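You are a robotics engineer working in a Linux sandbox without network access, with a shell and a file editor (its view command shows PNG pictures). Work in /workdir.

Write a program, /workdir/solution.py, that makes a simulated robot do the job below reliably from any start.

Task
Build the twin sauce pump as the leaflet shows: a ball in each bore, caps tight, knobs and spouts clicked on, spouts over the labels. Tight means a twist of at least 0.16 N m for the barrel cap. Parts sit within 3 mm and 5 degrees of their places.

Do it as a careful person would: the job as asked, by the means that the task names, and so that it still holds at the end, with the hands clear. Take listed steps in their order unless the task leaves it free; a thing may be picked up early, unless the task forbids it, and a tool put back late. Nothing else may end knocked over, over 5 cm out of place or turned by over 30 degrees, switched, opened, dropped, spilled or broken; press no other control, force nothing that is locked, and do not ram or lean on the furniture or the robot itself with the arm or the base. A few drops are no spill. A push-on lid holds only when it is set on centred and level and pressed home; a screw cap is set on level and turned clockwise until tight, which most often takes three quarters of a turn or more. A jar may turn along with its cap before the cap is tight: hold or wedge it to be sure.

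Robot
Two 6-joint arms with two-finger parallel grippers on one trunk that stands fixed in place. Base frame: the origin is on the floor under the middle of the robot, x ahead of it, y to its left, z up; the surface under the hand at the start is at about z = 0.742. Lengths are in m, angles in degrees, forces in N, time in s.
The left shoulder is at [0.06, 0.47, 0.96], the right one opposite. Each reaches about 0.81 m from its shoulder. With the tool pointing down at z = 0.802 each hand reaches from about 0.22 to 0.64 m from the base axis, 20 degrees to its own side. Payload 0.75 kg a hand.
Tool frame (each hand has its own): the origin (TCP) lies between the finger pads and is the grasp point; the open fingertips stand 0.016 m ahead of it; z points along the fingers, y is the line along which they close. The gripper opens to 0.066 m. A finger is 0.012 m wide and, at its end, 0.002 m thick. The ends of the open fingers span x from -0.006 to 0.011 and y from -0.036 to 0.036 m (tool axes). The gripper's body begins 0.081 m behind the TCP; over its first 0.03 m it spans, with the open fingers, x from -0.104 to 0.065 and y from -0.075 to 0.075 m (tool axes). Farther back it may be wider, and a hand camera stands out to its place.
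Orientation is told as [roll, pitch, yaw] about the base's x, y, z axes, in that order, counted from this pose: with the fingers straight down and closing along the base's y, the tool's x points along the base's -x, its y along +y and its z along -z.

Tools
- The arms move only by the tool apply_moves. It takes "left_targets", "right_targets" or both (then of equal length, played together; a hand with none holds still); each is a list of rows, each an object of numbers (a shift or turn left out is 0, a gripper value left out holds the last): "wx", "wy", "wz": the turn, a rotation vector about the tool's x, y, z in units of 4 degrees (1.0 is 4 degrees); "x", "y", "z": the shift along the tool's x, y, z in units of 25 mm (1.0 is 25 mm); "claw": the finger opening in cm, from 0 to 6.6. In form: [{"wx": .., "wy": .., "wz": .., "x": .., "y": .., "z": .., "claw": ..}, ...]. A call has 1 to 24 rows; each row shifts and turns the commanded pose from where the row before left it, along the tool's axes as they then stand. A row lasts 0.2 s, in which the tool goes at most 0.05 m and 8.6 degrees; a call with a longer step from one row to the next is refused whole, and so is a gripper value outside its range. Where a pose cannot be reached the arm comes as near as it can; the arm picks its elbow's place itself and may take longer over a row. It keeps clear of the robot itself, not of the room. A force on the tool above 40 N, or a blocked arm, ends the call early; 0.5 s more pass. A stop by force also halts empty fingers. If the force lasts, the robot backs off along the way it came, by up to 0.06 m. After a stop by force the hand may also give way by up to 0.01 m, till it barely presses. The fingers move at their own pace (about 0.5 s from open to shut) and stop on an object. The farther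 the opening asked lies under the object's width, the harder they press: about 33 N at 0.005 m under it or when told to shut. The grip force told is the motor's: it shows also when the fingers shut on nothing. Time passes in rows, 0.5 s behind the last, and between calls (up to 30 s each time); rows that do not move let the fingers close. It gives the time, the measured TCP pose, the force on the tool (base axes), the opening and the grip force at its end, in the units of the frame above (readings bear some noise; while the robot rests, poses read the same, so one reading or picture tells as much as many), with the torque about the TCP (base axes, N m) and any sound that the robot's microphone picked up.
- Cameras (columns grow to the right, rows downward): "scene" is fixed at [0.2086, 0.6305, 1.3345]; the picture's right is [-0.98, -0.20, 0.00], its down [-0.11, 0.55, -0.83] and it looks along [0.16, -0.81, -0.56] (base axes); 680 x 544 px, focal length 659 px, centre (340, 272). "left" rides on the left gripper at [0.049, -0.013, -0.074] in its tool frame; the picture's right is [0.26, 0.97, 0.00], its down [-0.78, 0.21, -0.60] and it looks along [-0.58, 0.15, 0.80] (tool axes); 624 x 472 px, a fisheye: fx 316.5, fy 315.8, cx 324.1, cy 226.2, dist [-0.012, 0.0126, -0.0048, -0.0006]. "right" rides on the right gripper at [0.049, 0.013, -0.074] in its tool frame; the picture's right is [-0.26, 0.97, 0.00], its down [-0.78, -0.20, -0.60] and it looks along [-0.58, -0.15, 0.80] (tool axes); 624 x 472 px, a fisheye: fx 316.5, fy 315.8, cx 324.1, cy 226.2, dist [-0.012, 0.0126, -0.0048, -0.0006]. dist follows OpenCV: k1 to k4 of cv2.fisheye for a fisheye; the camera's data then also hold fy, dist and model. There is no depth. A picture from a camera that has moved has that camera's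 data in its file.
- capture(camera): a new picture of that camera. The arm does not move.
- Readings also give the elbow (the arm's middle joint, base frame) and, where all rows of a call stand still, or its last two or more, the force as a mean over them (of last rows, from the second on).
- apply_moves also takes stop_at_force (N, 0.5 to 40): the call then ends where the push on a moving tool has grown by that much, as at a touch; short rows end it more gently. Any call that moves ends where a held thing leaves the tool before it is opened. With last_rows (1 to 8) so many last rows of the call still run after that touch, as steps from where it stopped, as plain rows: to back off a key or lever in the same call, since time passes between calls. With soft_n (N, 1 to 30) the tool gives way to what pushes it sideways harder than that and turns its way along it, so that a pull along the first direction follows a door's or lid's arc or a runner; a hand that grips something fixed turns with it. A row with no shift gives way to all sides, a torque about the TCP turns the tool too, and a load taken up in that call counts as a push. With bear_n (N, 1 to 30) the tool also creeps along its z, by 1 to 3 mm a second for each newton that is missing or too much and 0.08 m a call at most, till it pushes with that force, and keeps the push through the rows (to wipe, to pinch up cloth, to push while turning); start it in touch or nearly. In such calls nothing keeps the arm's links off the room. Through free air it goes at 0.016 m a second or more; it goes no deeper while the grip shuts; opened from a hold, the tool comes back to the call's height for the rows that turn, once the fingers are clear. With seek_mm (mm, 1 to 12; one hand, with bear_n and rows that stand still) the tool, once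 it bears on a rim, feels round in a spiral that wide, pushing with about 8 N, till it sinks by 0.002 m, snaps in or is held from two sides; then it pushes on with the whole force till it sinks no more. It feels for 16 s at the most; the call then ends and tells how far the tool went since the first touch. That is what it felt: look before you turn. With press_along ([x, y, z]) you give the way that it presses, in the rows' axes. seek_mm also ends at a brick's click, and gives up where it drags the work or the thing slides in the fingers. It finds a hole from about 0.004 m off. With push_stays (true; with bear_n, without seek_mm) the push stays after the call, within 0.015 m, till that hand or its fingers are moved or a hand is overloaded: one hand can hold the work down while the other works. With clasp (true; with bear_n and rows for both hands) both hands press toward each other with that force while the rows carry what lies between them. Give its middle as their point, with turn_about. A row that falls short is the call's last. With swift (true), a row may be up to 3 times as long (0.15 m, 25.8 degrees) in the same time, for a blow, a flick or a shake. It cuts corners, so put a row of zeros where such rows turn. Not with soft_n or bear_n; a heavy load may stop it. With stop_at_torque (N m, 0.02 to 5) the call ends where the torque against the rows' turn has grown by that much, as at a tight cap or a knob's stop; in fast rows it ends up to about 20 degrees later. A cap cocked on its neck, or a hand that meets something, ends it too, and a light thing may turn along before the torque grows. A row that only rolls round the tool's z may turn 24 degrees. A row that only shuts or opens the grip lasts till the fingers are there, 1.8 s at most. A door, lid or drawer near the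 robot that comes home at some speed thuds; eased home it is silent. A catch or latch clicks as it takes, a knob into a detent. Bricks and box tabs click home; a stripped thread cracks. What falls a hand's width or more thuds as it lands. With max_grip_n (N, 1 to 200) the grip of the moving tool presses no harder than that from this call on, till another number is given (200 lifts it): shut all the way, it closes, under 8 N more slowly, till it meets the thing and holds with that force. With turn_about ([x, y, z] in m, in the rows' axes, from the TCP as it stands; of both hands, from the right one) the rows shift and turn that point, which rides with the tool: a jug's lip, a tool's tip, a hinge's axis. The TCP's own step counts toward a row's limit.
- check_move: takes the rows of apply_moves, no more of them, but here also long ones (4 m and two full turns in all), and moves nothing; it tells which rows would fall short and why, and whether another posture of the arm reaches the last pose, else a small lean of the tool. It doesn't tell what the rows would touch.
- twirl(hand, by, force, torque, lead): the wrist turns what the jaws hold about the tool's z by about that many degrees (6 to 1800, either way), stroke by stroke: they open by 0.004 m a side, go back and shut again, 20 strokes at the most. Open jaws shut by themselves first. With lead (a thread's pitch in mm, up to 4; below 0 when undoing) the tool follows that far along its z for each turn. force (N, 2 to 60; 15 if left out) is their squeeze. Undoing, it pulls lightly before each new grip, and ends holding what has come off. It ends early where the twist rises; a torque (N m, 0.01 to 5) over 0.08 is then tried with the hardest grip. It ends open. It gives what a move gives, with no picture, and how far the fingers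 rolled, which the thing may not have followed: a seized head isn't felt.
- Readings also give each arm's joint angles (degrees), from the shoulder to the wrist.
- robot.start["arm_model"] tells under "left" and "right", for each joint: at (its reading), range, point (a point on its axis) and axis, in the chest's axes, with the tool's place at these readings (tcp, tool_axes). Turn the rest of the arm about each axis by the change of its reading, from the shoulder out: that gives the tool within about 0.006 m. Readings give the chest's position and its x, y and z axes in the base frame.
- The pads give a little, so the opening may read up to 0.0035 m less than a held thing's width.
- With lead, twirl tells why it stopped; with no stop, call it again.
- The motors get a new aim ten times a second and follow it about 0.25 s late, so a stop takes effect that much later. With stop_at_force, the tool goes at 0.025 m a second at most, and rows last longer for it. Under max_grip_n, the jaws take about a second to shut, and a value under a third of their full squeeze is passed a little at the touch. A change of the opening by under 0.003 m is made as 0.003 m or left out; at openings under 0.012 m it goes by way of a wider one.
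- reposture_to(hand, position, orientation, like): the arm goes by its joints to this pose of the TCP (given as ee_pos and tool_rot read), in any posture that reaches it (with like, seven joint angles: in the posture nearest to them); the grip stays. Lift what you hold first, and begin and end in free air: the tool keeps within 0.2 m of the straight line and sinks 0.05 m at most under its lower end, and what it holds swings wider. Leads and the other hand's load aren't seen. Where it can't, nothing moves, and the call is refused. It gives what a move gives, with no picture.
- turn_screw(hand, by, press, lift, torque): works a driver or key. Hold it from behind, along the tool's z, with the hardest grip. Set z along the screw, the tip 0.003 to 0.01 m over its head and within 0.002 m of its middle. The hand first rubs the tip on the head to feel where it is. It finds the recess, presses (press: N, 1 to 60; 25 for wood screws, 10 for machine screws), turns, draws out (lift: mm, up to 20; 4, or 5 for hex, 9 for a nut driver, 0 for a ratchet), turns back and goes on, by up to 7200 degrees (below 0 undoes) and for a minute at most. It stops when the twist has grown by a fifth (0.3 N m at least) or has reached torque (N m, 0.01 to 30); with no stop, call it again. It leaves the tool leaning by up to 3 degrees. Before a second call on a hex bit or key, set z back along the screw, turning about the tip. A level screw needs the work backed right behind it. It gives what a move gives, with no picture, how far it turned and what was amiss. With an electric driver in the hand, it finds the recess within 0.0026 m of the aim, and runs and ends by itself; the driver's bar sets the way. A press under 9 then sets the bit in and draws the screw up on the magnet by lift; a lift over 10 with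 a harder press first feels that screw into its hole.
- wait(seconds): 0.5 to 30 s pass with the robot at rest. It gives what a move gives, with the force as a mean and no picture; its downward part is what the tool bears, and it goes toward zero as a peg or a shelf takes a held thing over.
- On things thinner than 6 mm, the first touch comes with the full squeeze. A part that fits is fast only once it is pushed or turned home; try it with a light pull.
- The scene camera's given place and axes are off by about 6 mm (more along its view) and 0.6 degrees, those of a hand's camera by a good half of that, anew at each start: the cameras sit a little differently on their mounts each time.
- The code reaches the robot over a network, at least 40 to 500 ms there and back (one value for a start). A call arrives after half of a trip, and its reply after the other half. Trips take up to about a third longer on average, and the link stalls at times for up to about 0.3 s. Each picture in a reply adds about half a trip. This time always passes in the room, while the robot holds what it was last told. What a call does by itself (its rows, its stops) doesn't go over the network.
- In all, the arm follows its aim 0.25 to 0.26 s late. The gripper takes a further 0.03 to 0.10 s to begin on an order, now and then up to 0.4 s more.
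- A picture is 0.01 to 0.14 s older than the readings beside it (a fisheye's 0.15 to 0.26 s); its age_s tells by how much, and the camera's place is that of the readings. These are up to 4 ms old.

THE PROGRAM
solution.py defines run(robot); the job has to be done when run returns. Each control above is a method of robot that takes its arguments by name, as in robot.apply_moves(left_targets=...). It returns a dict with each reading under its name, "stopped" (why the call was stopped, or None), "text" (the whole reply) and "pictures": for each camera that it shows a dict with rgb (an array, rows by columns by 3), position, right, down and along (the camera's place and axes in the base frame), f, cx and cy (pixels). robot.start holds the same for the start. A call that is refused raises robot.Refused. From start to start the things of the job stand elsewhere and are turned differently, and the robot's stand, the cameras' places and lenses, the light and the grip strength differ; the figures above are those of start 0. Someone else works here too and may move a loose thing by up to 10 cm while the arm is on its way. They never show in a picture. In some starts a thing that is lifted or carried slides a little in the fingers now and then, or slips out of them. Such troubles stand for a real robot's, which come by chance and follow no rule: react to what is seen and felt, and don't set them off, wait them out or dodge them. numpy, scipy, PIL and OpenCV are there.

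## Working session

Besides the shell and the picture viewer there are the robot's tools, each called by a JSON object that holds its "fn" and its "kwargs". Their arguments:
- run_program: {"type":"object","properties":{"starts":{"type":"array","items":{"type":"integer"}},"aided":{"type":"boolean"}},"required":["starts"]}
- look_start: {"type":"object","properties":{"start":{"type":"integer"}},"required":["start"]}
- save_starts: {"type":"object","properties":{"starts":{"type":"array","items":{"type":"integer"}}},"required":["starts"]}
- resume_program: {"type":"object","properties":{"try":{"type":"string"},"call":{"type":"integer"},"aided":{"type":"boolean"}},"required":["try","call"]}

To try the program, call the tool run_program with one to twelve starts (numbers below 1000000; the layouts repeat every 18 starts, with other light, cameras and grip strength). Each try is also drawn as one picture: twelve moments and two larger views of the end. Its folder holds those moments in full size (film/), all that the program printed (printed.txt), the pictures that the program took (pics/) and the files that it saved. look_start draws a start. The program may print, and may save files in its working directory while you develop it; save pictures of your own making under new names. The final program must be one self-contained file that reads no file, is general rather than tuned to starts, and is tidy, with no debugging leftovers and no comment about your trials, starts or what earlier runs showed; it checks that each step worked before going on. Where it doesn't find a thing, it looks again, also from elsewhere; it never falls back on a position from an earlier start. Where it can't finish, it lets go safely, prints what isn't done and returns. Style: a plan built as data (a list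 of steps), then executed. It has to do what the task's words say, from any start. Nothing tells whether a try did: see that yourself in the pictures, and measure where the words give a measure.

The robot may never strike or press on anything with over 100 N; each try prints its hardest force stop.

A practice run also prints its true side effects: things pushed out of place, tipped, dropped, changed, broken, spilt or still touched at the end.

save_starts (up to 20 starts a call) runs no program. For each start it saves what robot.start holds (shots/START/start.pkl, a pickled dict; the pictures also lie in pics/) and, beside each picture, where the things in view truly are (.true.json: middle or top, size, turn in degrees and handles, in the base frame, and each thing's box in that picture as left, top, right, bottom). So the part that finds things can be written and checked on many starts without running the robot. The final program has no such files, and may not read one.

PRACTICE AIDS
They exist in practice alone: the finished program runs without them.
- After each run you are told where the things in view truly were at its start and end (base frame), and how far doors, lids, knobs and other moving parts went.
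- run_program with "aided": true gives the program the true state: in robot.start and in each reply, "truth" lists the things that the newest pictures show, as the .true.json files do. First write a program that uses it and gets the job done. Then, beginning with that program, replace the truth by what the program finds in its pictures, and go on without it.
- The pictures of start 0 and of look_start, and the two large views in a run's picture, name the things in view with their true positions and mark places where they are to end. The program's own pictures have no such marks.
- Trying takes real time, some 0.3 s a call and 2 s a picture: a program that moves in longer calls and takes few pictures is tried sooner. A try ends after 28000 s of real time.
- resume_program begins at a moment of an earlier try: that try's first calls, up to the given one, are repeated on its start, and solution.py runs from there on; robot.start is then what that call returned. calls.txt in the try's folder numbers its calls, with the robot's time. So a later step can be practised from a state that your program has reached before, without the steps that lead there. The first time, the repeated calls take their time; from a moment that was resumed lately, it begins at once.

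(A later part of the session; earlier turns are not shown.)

```bash
cd /workdir && cat src/h_station.py src/f_room.py
```

```text
# ---------------------------------------------------------------------------------------------
# The station as the robot knows it
# ---------------------------------------------------------------------------------------------

HOLDER_X, HOLDER_Y, STAND_TOP, HOLDER_TOP = 120 * MM, 245 * MM, 12 * MM, 33 * MM
HOLDERS = [(HOLDER_X, side * HOLDER_Y, 19 * MM, HOLDER_TOP) for side in (-1, 1)]
HOLDER_SHAPE = Shape(cores=[post(12, 28, 19, x / MM, y / MM) for x, y, _, _ in HOLDERS])
# The two stands, and the next station's cups and leaflet.
FIXED_BLOCKS = [(0.122, 0.195, 0.023, 0.073, STAND_TOP), (0.122, -0.195, 0.023, 0.073, STAND_TOP),
                (0, -0.6, 0.155, 0.258, 0.08), (0.4, -0.7, 0.213, 0.3, LEAFLET_TOP)]
ON_TABLE = (GRID[..., 0] > -0.215) & (np.abs(GRID[..., 1]) < 0.322)
SPOTS = np.array([(x, y, 0) for x in np.arange(-0.15, 0.07, 0.015) for y in np.arange(-0.255, 0.26, 0.015)])
TRUNK_FRONT, TRUNK_TOP = 0.123, -0.128      # the edge of the robot's own platform, from a shoulder
# Poses of the left hand (the right one mirrors them). Lookouts: x, y in the base frame, heading,
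# lean. Pump views: heading from the line of the arm, lean, roll, distance. Survey: x, y on the mat.
LOOKOUTS = [(0.30, 0.13, -10, 10), (0.36, 0.10, -35, 18), (0.28, 0.04, 0, 25), (0.38, 0.22, -50, 15)]
PUMP_VIEWS = [(0, 20, 0, 0.28), (25, 25, 0, 0.26), (55, 30, 0, 0.26), (30, 20, -60, 0.24), (0, 15, -80, 0.24),
              (0, 45, 0, 0.30), (-35, 30, 0, 0.24), (-10, 20, 70, 0.24), (0, 5, 0, 0.22)]
SURVEY = [(-0.14, 0.08), (-0.14, 0.24), (0.02, 0.26), (0.17, 0.25), (0.17, 0.08)]
MOST_SEARCHES = 12


class Station:
    """The two arms, the parts and the free room between them."""

    def __init__(self, robot):
        self.arms = [Arm(robot, name) for name in ("left", "right")]
        self.pump = pose()
        self.parts = [Part(PLUNGER, pose((x, y, STAND_TOP))) for x, y, _, _ in HOLDERS]
        self.leaflet = (-0.3, 0.3)
        self.working = None         # the arm that is over the table
        self.searches = 0

    def room(self, *without, planned=()):
        """The room as it is but for some parts, and with some that are yet to be built in."""
        parts = [part for part in [*self.parts, *planned] if part not in without]
        posts = HOLDERS + PUMP.posts(self.pump) + [post for part in parts for post in part.kind.shape.posts(part.pose)]
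        plate = (*self.pump[:2, 3], 0.056, 0.09, 0.006)
        shoulder = max((arm.base for arm in self.arms if arm.sightings), key=lambda base: base[0])
        trunk = (shoulder[0] - 0.2, 0, 0.2 + TRUNK_FRONT, 1, shoulder[2] + TRUNK_TOP)
        return Room(posts, FIXED_BLOCKS + [plate, trunk], self.leaflet)

    def spots(self, room, kind, height, count=12):
        """Free places on the mat where a part may be put down, spread as widely as they go."""
        gaps = room.gaps(SPOTS) - (62 * MM if kind is SPOUT else kind.width / 2 + 24 * MM)
        free = SPOTS[gaps >= min(0, np.sort(gaps)[-4])]
        chosen = [free[np.linalg.norm(free - [-0.1, 0, 0], axis=1).argmin()]]
        while len(chosen) < min(count, len(free)):
            chosen.append(free[np.linalg.norm(free[:, None] - chosen, axis=2).min(1).argmax()])
        return [Site(room, kind, pose(place + height * Z), kind.height + OVER - height) for place in chosen]

    # Moving about

    def park(self, arm):
        rest = pointing(arm.base * [1, 1, 0] + [0.21, -arm.side * 0.05, 0.28], 0)
        if len(arm.sightings):
            arm.travel(self.room().route(arm, rest))
        else:
            arm.travel(arm.swing(arm.joints, arm.joints_for(rest)))

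    def go(self, arm, goal, held=None):
        """Moves a hand through free air, with the other one out of its way."""
        if self.working not in (None, arm):
            self.park(self.working)
        self.working = arm
        load = placed(arm.load, held.kind.shape.skin) if held else None
        arm.travel(self.room(held).route(arm, goal, load), rest=3)

    def vantage(self, arm, target, distance, heading, lean=0.0, roll=0.0):
        """A free pose that looks at the target, leaning as little more as needed; or None."""
        room = self.room()
        for more in np.arange(0, 45, 5) * DEG:
            goal = arm.facing(target, distance, heading, lean + more, roll)
            if arm.slack(goal) > 2 * DEG and room.clearance(goal, arm.opening) > 0.02 and placed(goal, PAD)[2] > 0.04:
                return goal
        return None

    def peer(self, target, distance, lean=0.0):
        """A picture of the target by the arm that gets there best, or None."""
        for arm in sorted(self.arms, key=lambda arm: np.linalg.norm(arm.base - target) - 0.1 * (arm is self.working)):
            for heading in (arm.heading(target), 0):
                goal = self.vantage(arm, target, distance, heading, lean)
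                if goal is not None:
                    self.go(arm, goal)
                    return arm.look()
        return None

    def peer_down(self, target, distance):
        """A picture from straight above the target, or None."""
        room, moves = self.room(), []
        for arm in self.arms:
            for heading in HEADINGS:
                goal = arm.facing(target, distance, heading, 0)
                goal = pose(target, aligning(placed(goal, arm.mount()[:3, 3]) - target, Z)) @ pose(-target) @ goal
                if arm.slack(goal) > 2 * DEG and room.clearance(goal, arm.opening) > 0.015:
                    moves.append(Move(np.abs(arm.joints_for(goal) - arm.wish).max() + 3 * (arm is not self.working), arm, goal))
        move = cheapest(moves)
        if move.arm:
            self.go(move.arm, move.taking)
            return move.arm.look()
        return None

    # Calibrating

    def sight_pump(self, arm, view, guess, spread):
        view.locate(arm.tool_at(view.joints), arm.mount())
        fit = fit_shape(PUMP, guess, [view], spread, (10, 8, 6, 4, 3, 2, 2))
        if fit.match < 0.72 or fit.count < 280:
            return False
        arm.sightings.append((view.joints, view.camera, fit))
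        arm.calibrate()
        return True

    def find_pump(self, arm):
        """Finds the hand's fingers and then the pump, from lookouts high above the table."""
        views = []
        for x, y, heading, lean in LOOKOUTS:
            goal = pointing([x, arm.side * y, 0.27], arm.side * heading * DEG, lean * DEG)
            arm.travel(arm.swing(arm.joints, arm.joints_for(goal)), rest=3)
            views.append(arm.look())
            if len(views) < 2:
                continue
            arm.fingers = fit_fingers([arm.first_picture] + [view.picture for view in views], arm.nominal_mount)
            arm.errors[12:18] = between(arm.fingers.pose, pose())
            found = []
            for view in views:
                view.locate(view.tool, arm.mount())
                found.append((*find_labels(view, np.array([0.4, 0, 0.005]), 0.22, np.arange(-14, 15, 2) * DEG), view))
            for merit, guess, view in sorted(found, key=lambda entry: -entry[0]):
                if arm.fingers.match > 0.6 and merit > 0.2 and self.sight_pump(arm, view, guess, spread_of(20, 6)):
                    return
        raise Trouble(f"the {arm.name} camera does not find the pump")

    def calibrate(self, arm):
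        """Looks at the pump from many sides, and then over the arm's half of the mat."""
        self.find_pump(arm)
        self.working, views = arm, []
        middle = 30 * MM * Z
        wishes = [(middle, distance, arm.heading(middle) + arm.side * heading * DEG, lean * DEG, arm.side * roll * DEG)
                  for heading, lean, roll, distance in PUMP_VIEWS]
        wishes += [(np.array([x, arm.side * y, 0]), 0.33, -arm.side * 10 * DEG) for x, y in SURVEY]
        for wish in wishes:
            goal = self.vantage(arm, *wish)
            if goal is None:
                continue
            self.go(arm, goal)
            views.append(arm.look())
            guess = pose()
            if len(arm.sightings) < 4:
                merit, found = find_labels(views[-1], np.array([-0.047, 0, 0.005]), 0.05, np.arange(-8, 9, 2) * DEG)
                guess = found if merit > 0.3 else guess
            self.sight_pump(arm, views[-1], guess, spread_of(12, 4))
        if len(arm.sightings) < 5:
            raise Trouble(f"the {arm.name} camera does not see the pump well enough")
        for view in views:
            view.locate(arm.tool_at(view.joints), arm.mount())
        self.park(arm)
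        self.working = None
        return views

    # Keeping track of things

    def search(self, kinds, views, tumbled=False):
        """The likeliest parts of these kinds on the free table (a kind for each part), with their likeness."""
        room = self.room()
        free = ON_TABLE & (np.array([room.gaps(row) for row in GRID]) > 4 * MM)
        candidates = []
        for kind in dict.fromkeys(kinds):
            anyhow, shape = tumbled or kind is SPOUT, kind.shape
            count, reach, spacing = (4, 0.55 * shape.span + 3 * MM, 3 * MM) if anyhow else (7, 0.4 * kind.width + 3 * MM, 1.5 * MM)
            if kind is BALL:
                count, spacing = 7, 1.5 * MM
            for place in likely_places(kind, views, free, len(kinds) + 4):
                seen_in = best_views(views, place + kind.width / 2 * Z, 0.7 * shape.span, count)
                guesses = [pose(place) @ rest for rest in kind.rests[:None if anyhow else 1]]
                (merit, frame), = locate(kind, guesses, seen_in, reach, spacing)
                candidates.append((merit, Part(kind, frame, anyhow)))
        wanted, found = list(kinds), []
        for merit, part in sorted(candidates, key=lambda candidate: -candidate[0]):
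            apart = all(np.hypot(*(part.middle - other.middle)[:2]) > (part.kind.width + other.kind.width) / 2 for _, other in found)
            clear = room.gaps(np.array([part.middle, part.place]) * [1, 1, 0]).min() > min(0.4 * part.kind.width, 10 * MM)
            if part.kind in wanted and apart and clear:
                wanted.remove(part.kind)
                found.append((merit, part))
        return found

    def survey(self, kinds):
        """Calibrates the arms, and finds the leaflet and the loose parts."""
        self.park(self.arms[1])
        views = [view for arm in self.arms for view in self.calibrate(arm)]
        self.leaflet = find_leaflet(views)
        for looks in (("red", "yellow"), ("dark", "light"), ("shiny",)):
            self.parts += [part for _, part in self.search([kind for kind in kinds if kind.look in looks], views)]

    def seek(self, kind, near, tumbled):
        """Looks for a part that is not where it was thought to be: near that place, then all over the table."""
        self.searches += 1
        if self.searches > MOST_SEARCHES:
            raise Trouble(f"it is no use to look for the {kind.name} again")
        for arm in self.arms:
            arm.jaws(WIDEST)
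        views, found = [], []
        close = [near * [1, 1, 0] + shift for shift in 0.07 * np.array([X, Y, -X, -Y])]
        halves = [[np.array([x, side * y, 0]) for x, y in SURVEY] for side in sorted((1, -1), key=lambda side: -side * near[1])]
        for targets, distance in ((close, 0.24), (halves[0], 0.3), (halves[1], 0.3)):
            views += [view for view in (self.peer(target, distance) for target in targets) if view]
            found = self.search([kind], views, tumbled) if views else []
            if found and found[0][0] > 0.55:
                break
        if not found or found[0][0] < 0.33:
            raise Trouble(f"a {kind.name} is not to be found")
        self.parts.append(found[0][1])
        return found[0][1]

    def others(self, part):
        """The shapes that may hide a part, or the pump if no part is named."""
        fixed = [(HOLDER_SHAPE, pose())] + ([(PUMP, self.pump)] if part else [])
        return fixed + [(other.kind.shape, other.pose) for other in self.parts if other is not part]

    def sight(self, part, view):
        """Measures a part that stands free in a close picture; tells whether it is there."""
        kind, shape, others = part.kind, part.kind.shape, self.others(part)
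        if kind is BALL:
            (merit, frame), = locate(kind, [part.pose], [view], 14 * MM, 0.5 * MM)
            part.pose = frame if merit > 0.5 else part.pose
            return merit > 0.5

        def share(fit):
            """The match, lessened where much of the outline is hidden."""
            return fit.match * min(1, fit.count / (0.5 * len(shape.outline(placed(inverse(fit.pose), view.eye))[0])))

        guesses = [part.pose] + [pose(part.middle * [1, 1, 0]) @ rest for rest in kind.rests if part.tumbled]
        if shape.ragged:
            guesses = [frame for merit, frame in locate(kind, guesses, [view], 14 * MM, 1 * MM) if merit > 0.25]
        elif part.tumbled or kind is not PLUNGER:
            guesses = [part.pose] + [frame for _, frame in locate(kind, guesses, [view], 24 * MM, 2 * MM, 10 if part.tumbled else 4)]
        spread = spread_of((2, 2, 1), (5, 5, 8 if part.tumbled else 0.01))
        fit = max((fit_shape(shape, guess, [view], spread_about(guess, pose(placed(guess, shape.middle)), spread),
                             (8, 6, 4, 3, 2, 2), others) for guess in guesses), key=share, default=None)
        if fit is None or share(fit) < (0.3 if kind is PLUNGER else 0.5):
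            return False
        part.pose = fit.pose
        if part.tilt < 9 * DEG:
            spread = spread_of((2, 2, 0.5), (0.1, 0.1, 3 if kind is SPOUT else 0.01))
            part.pose = fit_shape(shape, levelled(part.pose, shape.middle), [view], spread, (3, 2, 2), others).pose
        return True

    def move_pump(self, frame):
        """Notes a new pose of the pump and of all that is built in."""
        frame = raised(levelled(frame), -frame[2, 3])
        for part in self.parts:
            if part.built:
                part.pose = frame @ inverse(self.pump) @ part.pose
        self.pump = frame

    def track_pump(self, view):
        """Follows the pump, which stands loose on the mat; tells whether the picture shows it."""
        others = self.others(None)
        fit = fit_shape(PUMP, self.pump, [view], spread_of((3, 3, 0.3), (0.1, 0.1, 2)), (6, 4, 3, 2, 2), others)
        if fit.count < 150:
            return False
        if fit.match < 0.5:
            _, labelled = find_labels(view, self.pump[:3, 3], 0.18, np.arange(-30, 31, 2) * DEG)
            guesses = [self.pump @ pose(shift) for shift in 8 * MM * np.array([X, Y, -X, -Y])] + [labelled] * (labelled is not None)
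            fit = max((fit_shape(PUMP, guess, [view], spread_of((8, 8, 4), (1, 1, 3)), (10, 8, 6, 4, 3, 2, 2), others)
                       for guess in guesses), key=lambda fit: fit.match * (fit.count >= 150))
            if fit.match < 0.5:
                return False
        self.move_pump(fit.pose)
        return True

    def track_by(self, part, view):
        """Follows the pump by a part that is built in, where a picture shows little else."""
        expected = part.pose
        self.sight(part, view)
        shift, part.pose = (part.pose - expected)[:3, 3], expected
        self.move_pump(pose(shift) @ self.pump)

    def review_pump(self):
        """Steps back to see where the pump stands now."""
        for distance, lean in ((0.27, 10), (0.3, 30)):
            view = self.peer(placed(self.pump, 30 * MM * Z), distance, lean * DEG)
            if view and self.track_pump(view):
                return

# ---------------------------------------------------------------------------------------------
# Keeping clear of things
# ---------------------------------------------------------------------------------------------

def box_skin(x0, x1, y0, y1, z0, z1):
    """Points on the faces of a box that is given in mm."""
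    ticks = [np.linspace(a, b, int((b - a) / 11) + 2) for a, b in ((x0, x1), (y0, y1), (z0, z1))]
    points = np.stack(np.meshgrid(*ticks), -1).reshape(-1, 3)
    return points[((points == [x0, y0, z0]) | (points == [x1, y1, z1])).any(1)] * MM


def finger_skin():
    tip, shank = np.array(FINGER_TIP), np.array(FINGER_SHANK)
    levels = [tip + share * (shank - tip) for share in np.linspace(0, 1, 9)] + [np.array(FINGER_ROOT[:4])]
    return np.vstack([level[::2] + share * (level[1::2] - level[::2]) for level in levels for share in np.linspace(0, 1, 5)])


# The fingers' rail, the camera, the motor, the housing opposite the camera, and the wrist.
HAND_SKIN = np.vstack([box_skin(-19, 19, -75, 75, -96, -71), box_skin(19, 63, -22, 22, -92, -72),
                       box_skin(-42, 20, -25, 25, -131, -84), box_skin(-105, -42, -25, 25, -135, -91),
                       box_skin(-30, 30, -30, 30, -185, -131), box_skin(-38, 38, -38, 38, -235, -185)])
FINGER_SKIN = finger_skin()


def fingers_at(tool, opening):
    return placed(tool, np.vstack([finger(FINGER_SKIN, opening, side) for side in (-1, 1)]))


class Room:
    """What the hands must keep clear of: the table, the leaflet, posts and blocks."""

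    def __init__(self, posts=(), blocks=(), leaflet=None):
        self.posts = np.array(posts).reshape(-1, 4)         # x, y, radius, top
        self.blocks = np.array(blocks).reshape(-1, 5)       # x, y, half length, half width, top
        self.leaflet = leaflet                              # the least and the greatest y that it covers

    def gaps(self, points):
        """For each point, about its distance from the nearest thing that stands on the table."""
        x, y, z = points.T[:, :, None]
        posts = self.posts[self.posts[:, 3] > z.min() - 0.04].T
        blocks = self.blocks.T
        sideways = np.hstack([np.hypot(x - posts[0], y - posts[1]) - posts[2],
                              np.maximum(np.abs(x - blocks[0]) - blocks[2], np.abs(y - blocks[1]) - blocks[3])])
        gaps = np.maximum(sideways, z - np.r_[posts[3], blocks[4]]).min(1, initial=1)
        if self.leaflet is None:
            return gaps
        before = (LEAFLET_FOOT - x) * np.cos(LEAFLET_LEAN) + z * np.sin(LEAFLET_LEAN)
        return np.minimum(gaps, np.max([before, self.leaflet[0] - y, y - self.leaflet[1], z - LEAFLET_TOP], axis=0)[:, 0])

    def summit(self, place, reach):
        """The height of the highest post within reach of a place."""
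        near = np.hypot(*(self.posts[:, :2] - place[:2]).T) < self.posts[:, 2] + reach
        return self.posts[near, 3].max(initial=0)

    def clearance(self, tool, opening):
        """The room left round the hand; its body counts as a little larger than it is."""
        body = placed(tool, HAND_SKIN)
        return min(min(self.gaps(body).min(), body[:, 2].min()) - 4 * MM, self.gaps(fingers_at(tool, opening)).min())

    def route(self, arm, goal, load=None):
        """A path of joint angles to the goal; the load is given as points in the tool frame."""
        def room_at(tool):
            carried = placed(tool, PAD[None] if load is None else load)
            return min(self.clearance(tool, arm.opening), self.gaps(carried).min(), carried[:, 2].min() - 22 * MM)

        def wanted(tool):
            return min(26 * MM, *(room - 3 * MM + 0.25 * np.linalg.norm(tool[:3, 3] - place) for room, place in ends))

        start, end = arm.wish, arm.joints_for(goal)
        ends = [(room_at(tool), tool[:3, 3]) for tool in (arm.tool_at(start), goal)]
        best = (-np.inf, None)
        for level in (0, *np.arange(0.28, 0.56, 0.03)):
            stops = [start, arm.lifted(start, level), arm.lifted(end, level), end] if level else [start, end]
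            path = [joints for a, b in zip(stops, stops[1:]) if np.abs(a - b).max() > 1e-3 for joints in arm.swing(a, b)]
            tools = [arm.tool_at(joints) for joints in path + [(a + b) / 2 for a, b in zip([start] + path, path)]]
            spare = min((room_at(tool) - wanted(tool) for tool in tools), default=0)
            if spare >= 0:
                return path or [end]
            best = max(best, (spare, path), key=lambda pair: pair[0])
        if best[0] < -15 * MM:
            raise Trouble(f"the {arm.name} arm has no free way")
        return best[1]
```

```bash
cd /workdir && cat src/g_grips.py src/c_models.py; cat dev/hook.py dev/lg.py dev/s3.py
```

```text
# ---------------------------------------------------------------------------------------------
# Choosing how to hold a part and where to put it down on the way
# ---------------------------------------------------------------------------------------------

HEADINGS = np.arange(0, 360, 15) * DEG
SUMS = np.add.outer(range(len(HEADINGS)), range(len(HEADINGS))) % len(HEADINGS)
LEANS = np.array([0, 10, -10, 18, -18, 26, -26, 33, -33, 40, -40, 46, 52]) * DEG
OVER = 36 * MM              # the pads look at a part from this far above its top
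RELAY_COST = 4              # what it counts to put a part down and take it anew
TIPPING_TILT = 54 * DEG     # from here a loosely held part can be rolled onto its foot


@dataclass(eq=False)
class Part:
    kind: Kind
    pose: np.ndarray
    tumbled: bool = False       # it may lie in any way
    sure: bool = False          # two searches have found it at this place
    built: bool = False

    @property
    def place(self):
        return placed(self.pose, self.kind.grip * Z)

    @property
    def middle(self):
        return placed(self.pose, self.kind.shape.middle)

    @property
    def tilt(self):
        return angle(self.pose[:3, 2], Z)

    @property
    def lying(self):
        return self.tilt > 25 * DEG

    @property
    def top(self):
        return placed(self.pose, self.kind.shape.skin)[:, 2].max()


@dataclass
class Move:
    """A way for an arm to take a part and to bring it to a pose."""
    cost: float
    arm: Arm = None
    taking: np.ndarray = None       # the tool's poses
    setting: np.ndarray = None


def cheapest(moves):
    return min(moves, key=lambda move: move.cost, default=Move(np.inf))


def gape(kind, beside=6 * MM):
    return min(kind.width + 2 * beside * (0.7 if kind is BALL else 1), WIDEST)


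def strain(lean, cant=0.0):
    """What it counts to lean the hand along its heading, and to cant it sideways."""
    return (lean / (24 * DEG)) ** 2 + (cant / (12 * DEG)) ** 2


def effort(arm, room, kind, tool, rise):
    """How awkward it is to hold a part at a tool pose and to rise from there; inf if it is impossible."""
    joints = arm.joints_for(tool)
    slack = min(arm.slack(tool), arm.slack(raised(tool, rise)))
    if slack < 0 or fingers_at(tool, gape(kind))[:, 2].min() < -1 * MM:
        return np.inf
    clearance = min(room.clearance(tool, gape(kind)), room.clearance(raised(tool, rise), gape(kind, 15 * MM)) - 2 * MM)
    if clearance < -6 * MM:
        return np.inf
    shortfalls = (12 - clearance / MM) / 6, (3 - clearance / MM) / 1.5, (12 - slack / DEG) / 12, (52 - joints[2] / DEG) / 16
    return np.square(np.maximum(shortfalls, 0)).sum() + np.abs(joints[[3, 5]]) @ [0.3, 0.1]


class Site:
    """A place to take a part from or to bring it to. Its frame lies where the pads hold the part."""

    def __init__(self, room, kind, frame, rise, part=None):
        self.room, self.kind, self.frame, self.rise, self.part = room, kind, frame, rise, part
        cants = [0, 11, -11] if kind is BALL else [0, 14, -14, 20, -20, 26, -26] if part and part.lying else [0]
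        self.slants = sorted(((lean, cant * DEG) for lean in LEANS for cant in cants), key=lambda slant: strain(*slant))
        self.known = {}

    @classmethod
    def of(cls, room, part, rise=0):
        axis = part.pose[:3, 2]
        axes = turn(np.arctan2(-axis[1], -axis[0]) * Z) if part.lying else part.pose[:3, :3]
        return cls(room, part.kind, pose(part.place, axes), max(rise, part.top + OVER - part.place[2]), part)

    @classmethod
    def finest(cls, room, part, arms):
        """The site of a loose part. Where a round one is hard to get at, the headings in between are tried too."""
        site = cls.of(room, part)
        if part.kind is SPOUT or part.lying or site.easiest(arms).cost < RELAY_COST:
            return site
        others = [cls.of(room, replace(part, pose=part.pose @ spun(share * HEADINGS[1] * Z))) for share in (1 / 3, 2 / 3)]
        return min([site] + others, key=lambda site: site.easiest(arms).cost)

    def tool(self, index, lean, cant=0.0):
        slanted = spun(HEADINGS[index % len(HEADINGS)] * Z) @ spun(cant * X) @ pointing(np.zeros(3), 0, lean)
        return self.frame @ slanted @ pose(-HOLD)

    def misfit(self, tool):
        """0 where the jaws meet the part squarely on its round sides and pass it freely on their way down."""
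        if self.part is None or (self.kind is not SPOUT and not self.part.lying):
            return 0
        if abs(tool[:3, 1] @ self.part.pose[:3, 2]) > np.sin(6.5 * DEG):
            return np.inf
        swept = np.vstack([fingers_at(raised(tool, lift), gape(self.kind, 5.5 * MM)) for lift in np.arange(0, 40, 5) * MM])
        gap = self.kind.shape.gap(placed(inverse(self.part.pose), swept))
        return max(3 - gap / (1.5 * MM), 0) ** 2 if gap > 1 * MM else np.inf

    def efforts(self, arm, lean, cant=0.0):
        """The effort of a grip with this slant, for each heading."""
        if (arm, lean, cant) not in self.known:
            tools = [self.tool(k, lean, cant) for k in range(len(HEADINGS))]
            efforts = [effort(arm, self.room, self.kind, tool, self.rise) for tool in tools]
            self.known[arm, lean, cant] = np.array([cost + self.misfit(tool) if cost < np.inf else cost
                                                    for tool, cost in zip(tools, efforts)])
        return self.known[arm, lean, cant]

    def easiest(self, arms):
        """The easiest grip."""
        best = Move(np.inf)
        for slant in self.slants:
            for arm in arms:
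                if strain(*slant) < best.cost:
                    efforts = self.efforts(arm, *slant)
                    best = cheapest([best, Move(strain(*slant) + efforts.min(), arm, self.tool(efforts.argmin(), *slant))])
        return best


def carries(arms, start, end, turns=range(len(HEADINGS)), bound=np.inf):
    """The easiest way from one site to another for each turn about the vertical, as far as it matters."""
    moves = [Move(np.inf)] * len(HEADINGS)
    for slant in start.slants:
        for arm in arms:
            limit = min(bound, RELAY_COST / 4 + min(moves[k].cost for k in turns)) - strain(*slant)
            if limit <= 0 or start.efforts(arm, *slant).min() >= limit:
                continue
            costs = strain(*slant) + start.efforts(arm, *slant)[:, None] + end.efforts(arm, *slant)[SUMS]
            for k in turns:
                first = costs[:, k].argmin()
                if costs[first, k] < moves[k].cost:
                    moves[k] = Move(costs[first, k], arm, start.tool(first, *slant), end.tool(first + k, *slant))
    return moves


def direct(arms, start, end):
    """The easiest way from one site to another in one grip. A ball may be turned over on the way."""
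    if start.kind is BALL:
        grips = [(start.easiest([arm]), end.easiest([arm])) for arm in arms]
        return cheapest(replace(first, cost=first.cost + last.cost, setting=last.taking) for first, last in grips)
    return cheapest(carries(arms, start, end, [0]) if start.kind is SPOUT else carries(arms, start, end))


def relay(arms, start, spots, onward):
    """The first leg of the easiest way by one of the spots; onward gives a spot's cost for each turn."""
    best = Move(np.inf)
    for spot in spots:
        moves = carries(arms, start, spot, bound=best.cost - RELAY_COST)
        if cheapest(moves).cost < np.inf:
            best = cheapest([best] + [replace(move, cost=move.cost + RELAY_COST + rest) for move, rest in zip(moves, onward(spot))])
    return best


def onward_to(arms, end):
    def costs(spot):
        moves = carries(arms, spot, end)
        return [moves[-k].cost if end.kind is SPOUT else cheapest(moves).cost for k in range(len(HEADINGS))]
    return costs


def righting(arms, start, spots, onward):
    """The easiest way to take a lying part and to put it down tipped up far enough. Its turn there is chance."""
    tilt = start.part.tilt
    change, moves = min(tilt, np.clip(tilt - TIPPING_TILT, 60 * DEG, 90 * DEG)), {spot: Move(np.inf) for spot in spots}
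    for first, sign in ((0, 1), (len(HEADINGS) // 2, -1)):
        for lean in LEANS[np.abs(LEANS - sign * change / 2) < 16 * DEG]:
            other = lean - sign * change
            for arm in arms:
                taking = start.efforts(arm, lean)[first] + ((lean + other) / (20 * DEG)) ** 2
                for spot in spots:
                    if taking < moves[spot].cost:
                        costs = taking + spot.efforts(arm, other)
                        move = Move(costs.min(), arm, start.tool(first, lean), spot.tool(costs.argmin(), other))
                        moves[spot] = cheapest([moves[spot], move])
    best = Move(np.inf)
    for spot in sorted(spots, key=lambda spot: moves[spot].cost):
        if moves[spot].cost < best.cost:
            best = cheapest([best, replace(moves[spot], cost=moves[spot].cost + np.minimum(onward(spot), 8).mean())])
    return best


def onward_to_righting(arms):
    return lambda spot: np.min([spot.efforts(arm, 40 * DEG) for arm in arms], axis=0) + 3


def longest_stroke(arms, site):
    """The arm, the lean and the headings (as indices, clockwise) with which a cap is best turned."""
    best = (np.inf, None, 0, [])
    for lean in LEANS:
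        for arm in arms:
            if strain(lean) >= best[0]:
                continue
            efforts = site.efforts(arm, lean)
            joints = [arm.joints_for(site.tool(k, lean)) for k in range(len(HEADINGS))]
            for first in np.flatnonzero(efforts < np.inf):
                stroke = [first]
                while len(stroke) < 22:
                    here, following = stroke[-1], (stroke[-1] - 1) % len(HEADINGS)
                    if efforts[following] == np.inf or np.abs(joints[following] - joints[here]).max() > 40 * DEG:
                        break
                    stroke.append(following)
                    cost = strain(lean) + efforts[stroke].max() + 16 / (len(stroke) - 1)
                    if cost < best[0]:
                        best = (cost, arm, lean, list(stroke))
    return best[1:]

TABLE_HEIGHT = 0.742
PLATE_TOP = 5.0
BARREL_X, OUTLET_X, SIDE_Y = 25.0, -21.1, 50.0
BARREL_TOP, OUTLET_TOP = 85.4, 49.2
LABEL = (-54.8, -40.0, 15.9, 84.1, 5.7)
LEAFLET_FOOT, LEAFLET_LEAN, LEAFLET_WIDTH, LEAFLET_TOP = 0.187, 30 * DEG, 0.42, 0.262


def pump_shape():
    rings, tubes, cores = [], [], []
    lines = rectangle(-54.6, 54.6, -89.4, 89.4, PLATE_TOP)
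    for side in (-1, 1):
        y = side * SIDE_Y
        lines += rectangle(*LABEL[:2], side * LABEL[2], side * LABEL[3], LABEL[4])
        rings += [(BARREL_X, y, z, r) for z, r in ((PLATE_TOP, 17.8), (BARREL_TOP, 17.3), (BARREL_TOP - 1.7, 12.8))]
        rings += [(OUTLET_X, y, z, r) for z, r in ((PLATE_TOP, 15.4), (OUTLET_TOP - 0.5, 12), (OUTLET_TOP - 0.9, 8.3))]
        tubes += [post(PLATE_TOP, BARREL_TOP - 1.5, 17.8, BARREL_X, y), post(PLATE_TOP, 34, 15.4, OUTLET_X, y),
                  post(37, OUTLET_TOP - 1, 12, OUTLET_X, y)]
        cores.append(post(33, 38, 12, OUTLET_X, y))
    return Shape(rings, lines, tubes, cores=cores, spacing=3.5)


PUMP = pump_shape()


@dataclass(frozen=True, eq=False)
class Kind:
    """A kind of part. Its frame has the origin under its middle and z up, as it is built in."""
    name: str
    look: str           # what tells it from the table: red, yellow, light, dark or shiny
    shape: Shape
    width: float        # between the jaws
    height: float
    grip: float         # where the pads hold it, above its foot
    squeeze: float      # N
    ups: tuple          # the directions in its frame that may point up where it lies

    def grounded(self, frame):
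        """The pose raised or lowered so that the part touches the mat."""
        return raised(frame, -min(frame[2, 3], placed(frame, self.shape.skin)[:, 2].min()))

    @cached_property
    def rests(self):
        """The poses in which it may lie, with its middle over the origin; the first one is upright."""
        poses = []
        for up in self.ups:
            axes = turn(np.pi * X) if up[2] == -1 else aligning(np.array(up, float), Z)
            rest = self.grounded(pose(axes=axes) @ pose(-self.shape.middle))
            alike = self is not SPOUT and not any(up[:2])
            poses += [spun(heading * Z) @ rest for heading in ([0] if alike else np.arange(0, 360, 15) * DEG)]
        return poses


def kind(name, look, shape, width, height, grip, squeeze, lying=()):
    return Kind(name, look, shape, width * MM, height * MM, grip * MM, squeeze, ((0, 0, 1), *lying))


CAP_SHAPE = Shape([(0, 0, 17, 21.8), (0, 0, 0, 22.9), (0, 0, 17, 5.5)], tubes=[post(0, 14, 22.9)], cores=[post(14, 17, 21.8)])
COLLAR_SHAPE = Shape([(0, 0, 11.5, 12.3), (0, 0, 0.3, 12.3), (0, 0, 12, 5.2)], tubes=[post(0, 11.8, 12.3)], spacing=1.5)
KNOB_SHAPE = Shape([(0, 0, 25, 12.95), (0, 0, 20.9, 16.85), (0, 0, 9.5, 16.85)], tubes=[post(9.5, 20.9, 16.85)],
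                   cores=[post(20.9, 25, 12.95), post(0, 9.5, 9)])
SPOUT_SHAPE = Shape([(0, 0, 0, 16), (0, 0, 0, 12.7), (0, 0, 19.1, 16)],
                    tubes=[post(0, 19.1, 16), ((-3, 0, 33.5), (-33, 0, 37.3), 4.5), ((-36.9, 0, 35.1), (-41.3, 0, 27), 4.5)],
                    cores=[post(19.1, 23, 11), post(23, 33, 4.5), ((-33, 0, 37.3), (-36.9, 0, 35.1), 4.5)])
SPRING_SHAPE = Shape([(0, 0, 0.5, 8.8), (0, 0, 35.3, 8.8)], tubes=[post(0.5, 35.3, 8.8)], spacing=1.5, ragged=True)
PLUNGER_SHAPE = Shape([(0, 0, z, r) for z, r in ((8, 12.4), (11.2, 12.4), (18, 12.4), (18, 4.4), (111.8, 4.35), (120.8, 3), (122, 2))],
                      tubes=[post(2, 18, 12.4), post(18, 111.8, 4.35), post(113, 120.8, 3)], cores=[post(0, 2, 11)])

# Of a ball, only the side that mirrors the room stands out; the rest mirrors the mat.
BALL = kind("ball", "shiny", Shape([(0, 0, 10.3, 5.8)], cores=[post(6.8, 13.8, 5.8)]), 14, 14, 7.5, 15)
SPOUT = kind("spout", "light", SPOUT_SHAPE, 32, 43, 13, 200,
             [(x, side * y, z) for x, y, z in ((-0.1, 0.77, -0.63), (0.24, 0.96, -0.09)) for side in (-1, 1)])
PLUNGER = kind("plunger", "light", PLUNGER_SHAPE, 8.7, 122, 78, 200, [(1, 0, -0.09)])
CAPS = {colour: kind(f"{colour} cap", colour, CAP_SHAPE, 46, 17, 8, 200, [X, -Z]) for colour in ("red", "yellow")}
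SPRING = kind("spring", "shiny", SPRING_SHAPE, 18, 36, 22, 12, [X])
COLLARS = {colour: kind(f"{colour} collar", colour, COLLAR_SHAPE, 24.6, 12, 6.5, 20, [X]) for colour in ("red", "yellow")}
KNOB = kind("knob", "dark", KNOB_SHAPE, 33.7, 25, 14, 200, [(0.77, 0, 0.64), X, -Z])

# The finger on the tool's +y side with the jaws shut: edges that its camera sees sharply, and the
# corners of its tip, shank and root.
FINGER_EDGES = [((5.5, -0.05, 15.65), (-0.5, -0.05, 15.6)), ((-2.3, 0.16, 13.5), (-24.1, 6.24, -46.9)),
                ((0.05, 2.39, -7.2), (-15.8, 6.81, -51.1)), ((8.6, 2.44, 14.1), (15.8, 18.83, -22.3))]
FINGER_TIP = [(-1.6, 0, 15.6), (8.3, 0, 15.6), (-1.6, 1.8, 15.6), (8.3, 1.8, 15.6)]
FINGER_SHANK = [(-17.8, 4.5, -29.5), (19, 4.5, -29.5), (-17.8, 18, -29.5), (17.2, 22.1, -29.5)]
FINGER_ROOT = [(-27, 7, -55), (29, 7, -55), (-27, 27, -55), (29, 28, -55), (25, 27, -40), (25, 5.5, -40),
               (-25, 7, -81), (24, 7, -81), (-25, 28, -81), (24, 28, -81)]
PAD = np.array([3.3, 0, 15.6]) * MM
HOLD = PAD - 3.5 * MM * Z
WIDEST = 66 * MM


def finger(points, opening, side):
    return (np.array(points) * MM + opening / 2 * Y) * [1, side, 1]


# ======================= dev only =======================
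import pickle, time, base64, zlib, copy, functools, traceback
np.set_printoptions(precision=1, suppress=True, linewidth=200)
LOG=dict(calls=[],looks=[],notes=[],snaps=[],fits=[],first=0)
LASTEXC=[None]; SNAP=None; STOP=None; STACK=[]; STEP=[0]; B=[None]
def ncall(): return LOG['first']+len(LOG['calls'])
class Rec:
    def __init__(s,r):
        s.r=r; s.start=r.start; s.Refused=r.Refused; s.shots=0
        if SNAP:
            s.snap=pickle.loads(zlib.decompress(base64.b64decode(SNAP))); s.start=s.snap['start']; LOG['first']=s.snap['call']
        LOG['start']={**s.start,'pictures':{h:{k:v for k,v in p.items() if k!='rgb'} for h,p in s.start['pictures'].items()}}
    def __getattr__(s,n):
        f=getattr(s.r,n)
        def g(**kw):
            out=f(**kw)
            d={k:v for k,v in out.items() if k not in('pictures','text') and (k!='truth' or n=='capture')}; d['stack']=(STEP[0],*STACK)
            if out['stopped'] or out.get('heard') or 'out of reach' in out['text']: d['text']=out['text']
            if out.get('heard') and out['heard']!='snap': print('   HEARD',ncall()+1,out['heard'],STACK)
            if n=='capture':
                s.shots+=1; d['cam']={k:v for k,v in out['pictures'][kw['camera']].items() if k!='rgb'}; d['shot']=s.shots
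            LOG['calls'].append((n,kw,d)); return out
        return g
_look=Arm.look
def _logged(self):
    v=_look(self); st=B[0].station
    LOG['looks'].append(dict(tag='cal' if 'calibrate' in STACK else STACK[-2] if STACK[-1]=='measure' else STACK[-1],stack=(STEP[0],*STACK),hand=self.name,call=ncall(),shot=self.robot.shots,joints=self.joints.copy(),tool=v.tool.copy(),mount=self.mount(),opening=self.opening,cam=LOG['calls'][-1][2]['cam'],
        load=None if self.load is None else self.load.copy(),truth=LOG['calls'][-1][2].get('truth'),pump=st.pump.copy(),parts=[(p.kind.name,p.pose.copy(),p.built) for p in st.parts],held=st.parts.index(B[0].held) if B[0].held in st.parts else None))
    v.shot=self.robot.shots
    return v
Arm.look=_logged
def note(*a,**k): LOG['notes'].append((ncall(),a,k))
def traced(cls,name):
    f=getattr(cls,name)
    @functools.wraps(f)
    def g(*a,**k):
        STACK.append(name)
        try: return f(*a,**k)
        except Trouble: raise
        except Exception: LASTEXC[0]=traceback.format_exc()[-900:]; raise
        finally: STACK.pop()
    setattr(cls,name,g)
for cls in (Builder,Station):
    for name,f in list(vars(cls).items()):
        if callable(f) and not isinstance(f,(staticmethod,classmethod)) and name[0]!='_' and name not in('room','others','loose','site','column','inspect'): traced(cls,name)
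for name in('rise','lower','approach','swivel','bear','jaws'): traced(Arm,name)
PLAN=[(t,getattr(Builder,a.__name__),s) for t,a,s in PLAN]
KINDS_={k.name:k for k in [BALL,SPOUT,PLUNGER,SPRING,KNOB,*CAPS.values(),*COLLARS.values()]}
_fs=fit_shape
def fit_shape(shape,guess,views,*a,**k):
    f=_fs(shape,guess,views,*a,**k)
    LOG['fits'].append(dict(stack=(STEP[0],*STACK),name=next((n.split()[-1] for n,q in KINDS_.items() if q.shape is shape),'pump'),shot=getattr(views[0],'shot',None),guess=guess.copy(),pose=f.pose.copy(),match=f.match,count=f.count))
    return f
def state(b):
    st=b.station; skip=('robot','reply','first_picture','sightings','fingers')
    def conv(v):
        if isinstance(v,Part): return ('P',st.parts.index(v)) if v in st.parts else None
        if isinstance(v,Seat): return ('S',SEATS.index(v))
        if isinstance(v,Arm): return ('A',st.arms.index(v))
        if isinstance(v,dict): return {conv(k):conv(x) for k,x in v.items()}
        if isinstance(v,set): return {conv(x) for x in v}
        if isinstance(v,list): return [conv(x) for x in v]
        return copy.deepcopy(v)
    return dict(label=STEP[0],call=ncall(),start=LOG['start'],arms=[{k:copy.deepcopy(v) for k,v in vars(a).items() if k not in skip} for a in st.arms],
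        parts=[{**copy.deepcopy({k:v for k,v in vars(p).items() if k!='kind'}),'kind':p.kind.name} for p in st.parts],
        station={k:conv(v) for k,v in vars(st).items() if k not in('arms','parts')},builder={k:conv(v) for k,v in vars(b).items() if k not in('arms','station')})
def restore(b,d):
    st=b.station
    for a,s in zip(st.arms,d['arms']): vars(a).update(s); a.sightings=[None]*9
    st.parts=[Part(**{**p,'kind':KINDS_[p['kind']]}) for p in d['parts']]
    def conv(v):
        if isinstance(v,tuple) and len(v)==2 and isinstance(v[0],str) and v[0] in'PSA': return {'P':st.parts,'S':SEATS,'A':st.arms}[v[0]][v[1]]
        if isinstance(v,dict): return {conv(k):conv(x) for k,x in v.items()}
        if isinstance(v,set): return {conv(x) for x in v}
        if isinstance(v,list): return [conv(x) for x in v]
        return v
    vars(st).update({k:conv(v) for k,v in d['station'].items()}); vars(b).update({k:conv(v) for k,v in d['builder'].items()})
_B=Builder
def Builder(robot):
    b=B[0]=_B(robot)
    if SNAP: restore(b,robot.snap)
    return b
_ct=carry_through
def carry_through(builder,step):
    robot=builder.arms[0].robot; k=STEP[0]=PLAN.index(step)
    if (SNAP and k<robot.snap['label']) or (STOP and k>=STOP): return True
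    if k: LOG['snaps'].append(state(builder))
    ok=_ct(builder,step)
    if k==0: [note('errors',a.name,a.errors.copy()) for a in builder.arms]
    return ok
_rec=_B.recover
def _recover(self,*a):
    if LASTEXC[0]: print(LASTEXC[0]); LASTEXC[0]=None
    print('   at step',STEP[0],'call',ncall(),'shot',self.arms[0].robot.shots,LOG['calls'][-1][2]['stack'][1:]); return _rec(self,*a)
_B.recover=_recover
_run=run
def run(robot):
    robot=Rec(robot); t0=time.time()
    try: _run(robot)
    finally:
        print('calls',ncall(),'pics',robot.shots,'t %.0f'%LOG['calls'][-1][2].get('time_s',0),'cpu %.0f'%time.process_time(),'real %.0f'%(time.time()-t0))
        pickle.dump(LOG,open('log.pkl','wb'))
from sol import *
import pickle,glob,ut,time
np.set_printoptions(precision=1,suppress=True,linewidth=220)
class FR: pass
class Run:
    def __init__(s,name):
        s.dir=sorted(glob.glob(f'/workdir/runs/{name}*' if name[-1]!='/' else f'/workdir/runs/{name[:-1]}'))[0]; s.L=pickle.load(open(s.dir+'/log.pkl','rb'))
        s.files=sorted([f for f in glob.glob(s.dir+'/pics/*.png')],key=lambda f:int(f.split('/')[-1].split('_')[0]))
        s.files=s.files[len(s.files)-sum(c[0]=='capture' for c in s.L['calls']):]
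        s.looks=s.L['looks']; s.calls=s.L['calls']; s.notes=s.L['notes']
    def arm(s,h):
        r=FR(); r.start=s.L.get('start0',s.L['start']); a=Arm(r,h)
        for n,x,k in s.notes:
            if x[0]=='errors' and x[1]==h: a.errors=x[2]
        return a
    def pic(s,l): return {**l['cam'],'rgb':cv2.imread(s.files[l['shot']-1])[:,:,::-1].copy()}
    def view(s,l,arm=None):
        if arm is None: return View(s.pic(l),l['tool'],l['mount'],l['opening'],l['joints'])
        return View(s.pic(l),arm.tool_at(l['joints']),arm.mount(),l['opening'],l['joints'])
def bgr(v,g=0.75): return np.ascontiguousarray((255*(v.rgb[:,:,::-1]/255.)**g).astype(np.uint8))
def crop(v,centre,half,out=400,shapes=(),g=0.75):
    c=v.project(centre); s=out/2/(half*316/np.linalg.norm(centre-v.eye))
    M=np.array([[s,0,out/2-s*c[0]],[0,s,out/2-s*c[1]]]); im=cv2.warpAffine(bgr(v,g),M,(out,out),flags=cv2.INTER_CUBIC)
    for sh,fr in shapes:
        p,_=sh.outline(placed(inverse(fr),v.eye)); px=v.project(placed(fr,p)); ok=v.shows(px)
        for q,o in zip(px*s+M[:,2],ok): cv2.circle(im,(int(round(q[0]*4)),int(round(q[1]*4))),4,(0,255,0) if o else (255,128,0),-1,cv2.LINE_AA,2)
    return im
def rows_to(frame,rows):
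    out=[]
    for r in rows:
        frame=frame@nudge(np.array([r.get(k,0)*0.025 for k in 'xyz']+[r.get(k,0)*4*DEG for k in('wx','wy','wz')])); out.append(frame)
    return out
def trace(R,h):
    a=R.arm(h); aim=a.aim; out=[]
    for i,(n,kw,d) in enumerate(R.calls):
        if h+'_targets' in kw:
            fr=rows_to(aim,kw[h+'_targets']); aim=fr[-1]; a.note(d)
            out.append((i,a.solve(aim),a.joints.copy(),d,len(fr)))
            if d['stopped']: aim=a.read
    return out
def arms007(name):
    R=Run(name); E=pickle.load(open('/workdir/dev/E007.pkl','rb')); A={}
    for h in('left','right'): A[h]=R.arm(h); A[h].errors=E[name,h]
    return R,A
def groups(name,tag):
    R,A=arms007(name); G={}
    for l in R.looks:
        if l['tag']==tag: G.setdefault(tuple(l['truth'][1]),(l['truth'][0],[]))[1].append(R.view(l,A[l['hand']]))
    return [(np.array(c),t,vs) for c,(t,vs) in G.items()]
def mosaic(vs,z=0,xr=(-0.3,0.32),yr=(-0.42,0.42),res=0.001,grid=0.05):
    xs=np.arange(xr[1],xr[0],-res); ys=np.arange(yr[1],yr[0],-res); P=np.stack(np.meshgrid(xs,ys,[z],indexing='ij'),-1)[:,:,0]
    best=np.zeros(P.shape[:2]); im=np.zeros(P.shape,np.uint8)
    for v in vs:
        px=v.project(P); d=np.linalg.norm(P-v.eye,axis=2); q=v.shows(px)*(v.eye[2]/d)**3/d
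        c=cv2.remap(bgr(v),px[...,0].astype(np.float32),px[...,1].astype(np.float32),cv2.INTER_CUBIC); im[q>best]=c[q>best]; best=np.maximum(best,q)
    for x in np.arange(np.ceil(xr[0]/grid)*grid,xr[1],grid):
        for y in np.arange(np.ceil(yr[0]/grid)*grid,yr[1],grid): cv2.drawMarker(im,(int(round((yr[1]-y)/res)),int(round((xr[1]-x)/res))),(0,255,0),0,5)
        cv2.putText(im,'%d'%round(x*1000),(0,int((xr[1]-x)/res)),0,0.4,(0,255,0),1)
    for y in np.arange(np.ceil(yr[0]/grid)*grid,yr[1],grid): cv2.putText(im,'%d'%round(y*1000),(int((yr[1]-y)/res)-12,im.shape[0]-4),0,0.4,(0,255,0),1)
    return im
KINDS_={k.name:k for k in [BALL,SPOUT,PLUNGER,SPRING,KNOB,*CAPS.values(),*COLLARS.values()]}
def station(R,label):
    d=[s for s in R.L['snaps'] if str(s['label'])==str(label)][-1]; r=FR(); r.start=d['start']; st=Station(r)
    for a,s in zip(st.arms,d['arms']): vars(a).update(s); a.sightings=[None]*9
    vars(st).update({k:v for k,v in d.get('station',{}).items() if k in('leaflet','pump')}); st.parts=[Part(**{**p,'kind':KINDS_[p['kind']]}) for p in d['parts']]; return st
import lay
SURVEYS={**{k:'010_start%d'%k for k in(0,3,5)},**{k:'027_start%d'%k for k in(1,2,4,6,7,8,9,12,13,14,15,16)}}
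def survey(k):
    name=SURVEYS[k]; R=Run(name+'/'); A={h:R.arm(h) for h in('left','right')}
    vs=[R.view(l,A[l['hand']]) for l in R.looks if l['tag']=='cal']; O,T=lay.layout(k)
    return R,A,vs,[(t['name'],np.array(t['centre'])-O,t) for t in T]
# per-call trace: python3 s3.py run a b
from lg import *
import sys
R=Run(sys.argv[1]+'/'); a,b=map(int,sys.argv[2:4]); first=R.L['first']
def arm(h):
    r=FR(); r.start=R.L['start']; A=Arm(r,h); A.errors=R.L['snaps'][-1]['arms'][h=='right']['errors']
    if first: A.aim=R.L['snaps'][0]['arms'][h=='right']['aim']
    return A
A={h:arm(h) for h in('left','right')}; load={}
for i,(n,kw,d) in enumerate(R.calls):
    c=first+i+1
    for l in R.looks:
        if l['call']==c: load[l['hand']]=l['load']
    for h in A:
        if h+'_targets' in kw:
            q=A[h]; q.aim=rows_to(q.aim,kw[h+'_targets'])[-1]; q.note(d); J=q.solve(q.aim); T=q.tool; C=q.tool_at(J)
            if d['stopped']: q.aim=q.read
            if a<=c<=b: print(c,h[0],'.'.join(d['stack'][-2:]),'r%d'%len(kw[h+'_targets']),'hold',placed(T,HOLD)/MM,'cmd-',(placed(C,HOLD)-placed(T,HOLD))/MM,'dq',(J-q.joints)/DEG,'op %.1f'%(q.opening/MM),'F',np.array(d[h+'_ft_force']).round().astype(int),d.get('heard') or '',(d['stopped'] or '')[:60],('q',q.joints/DEG) if len(sys.argv)>4 else '')
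```

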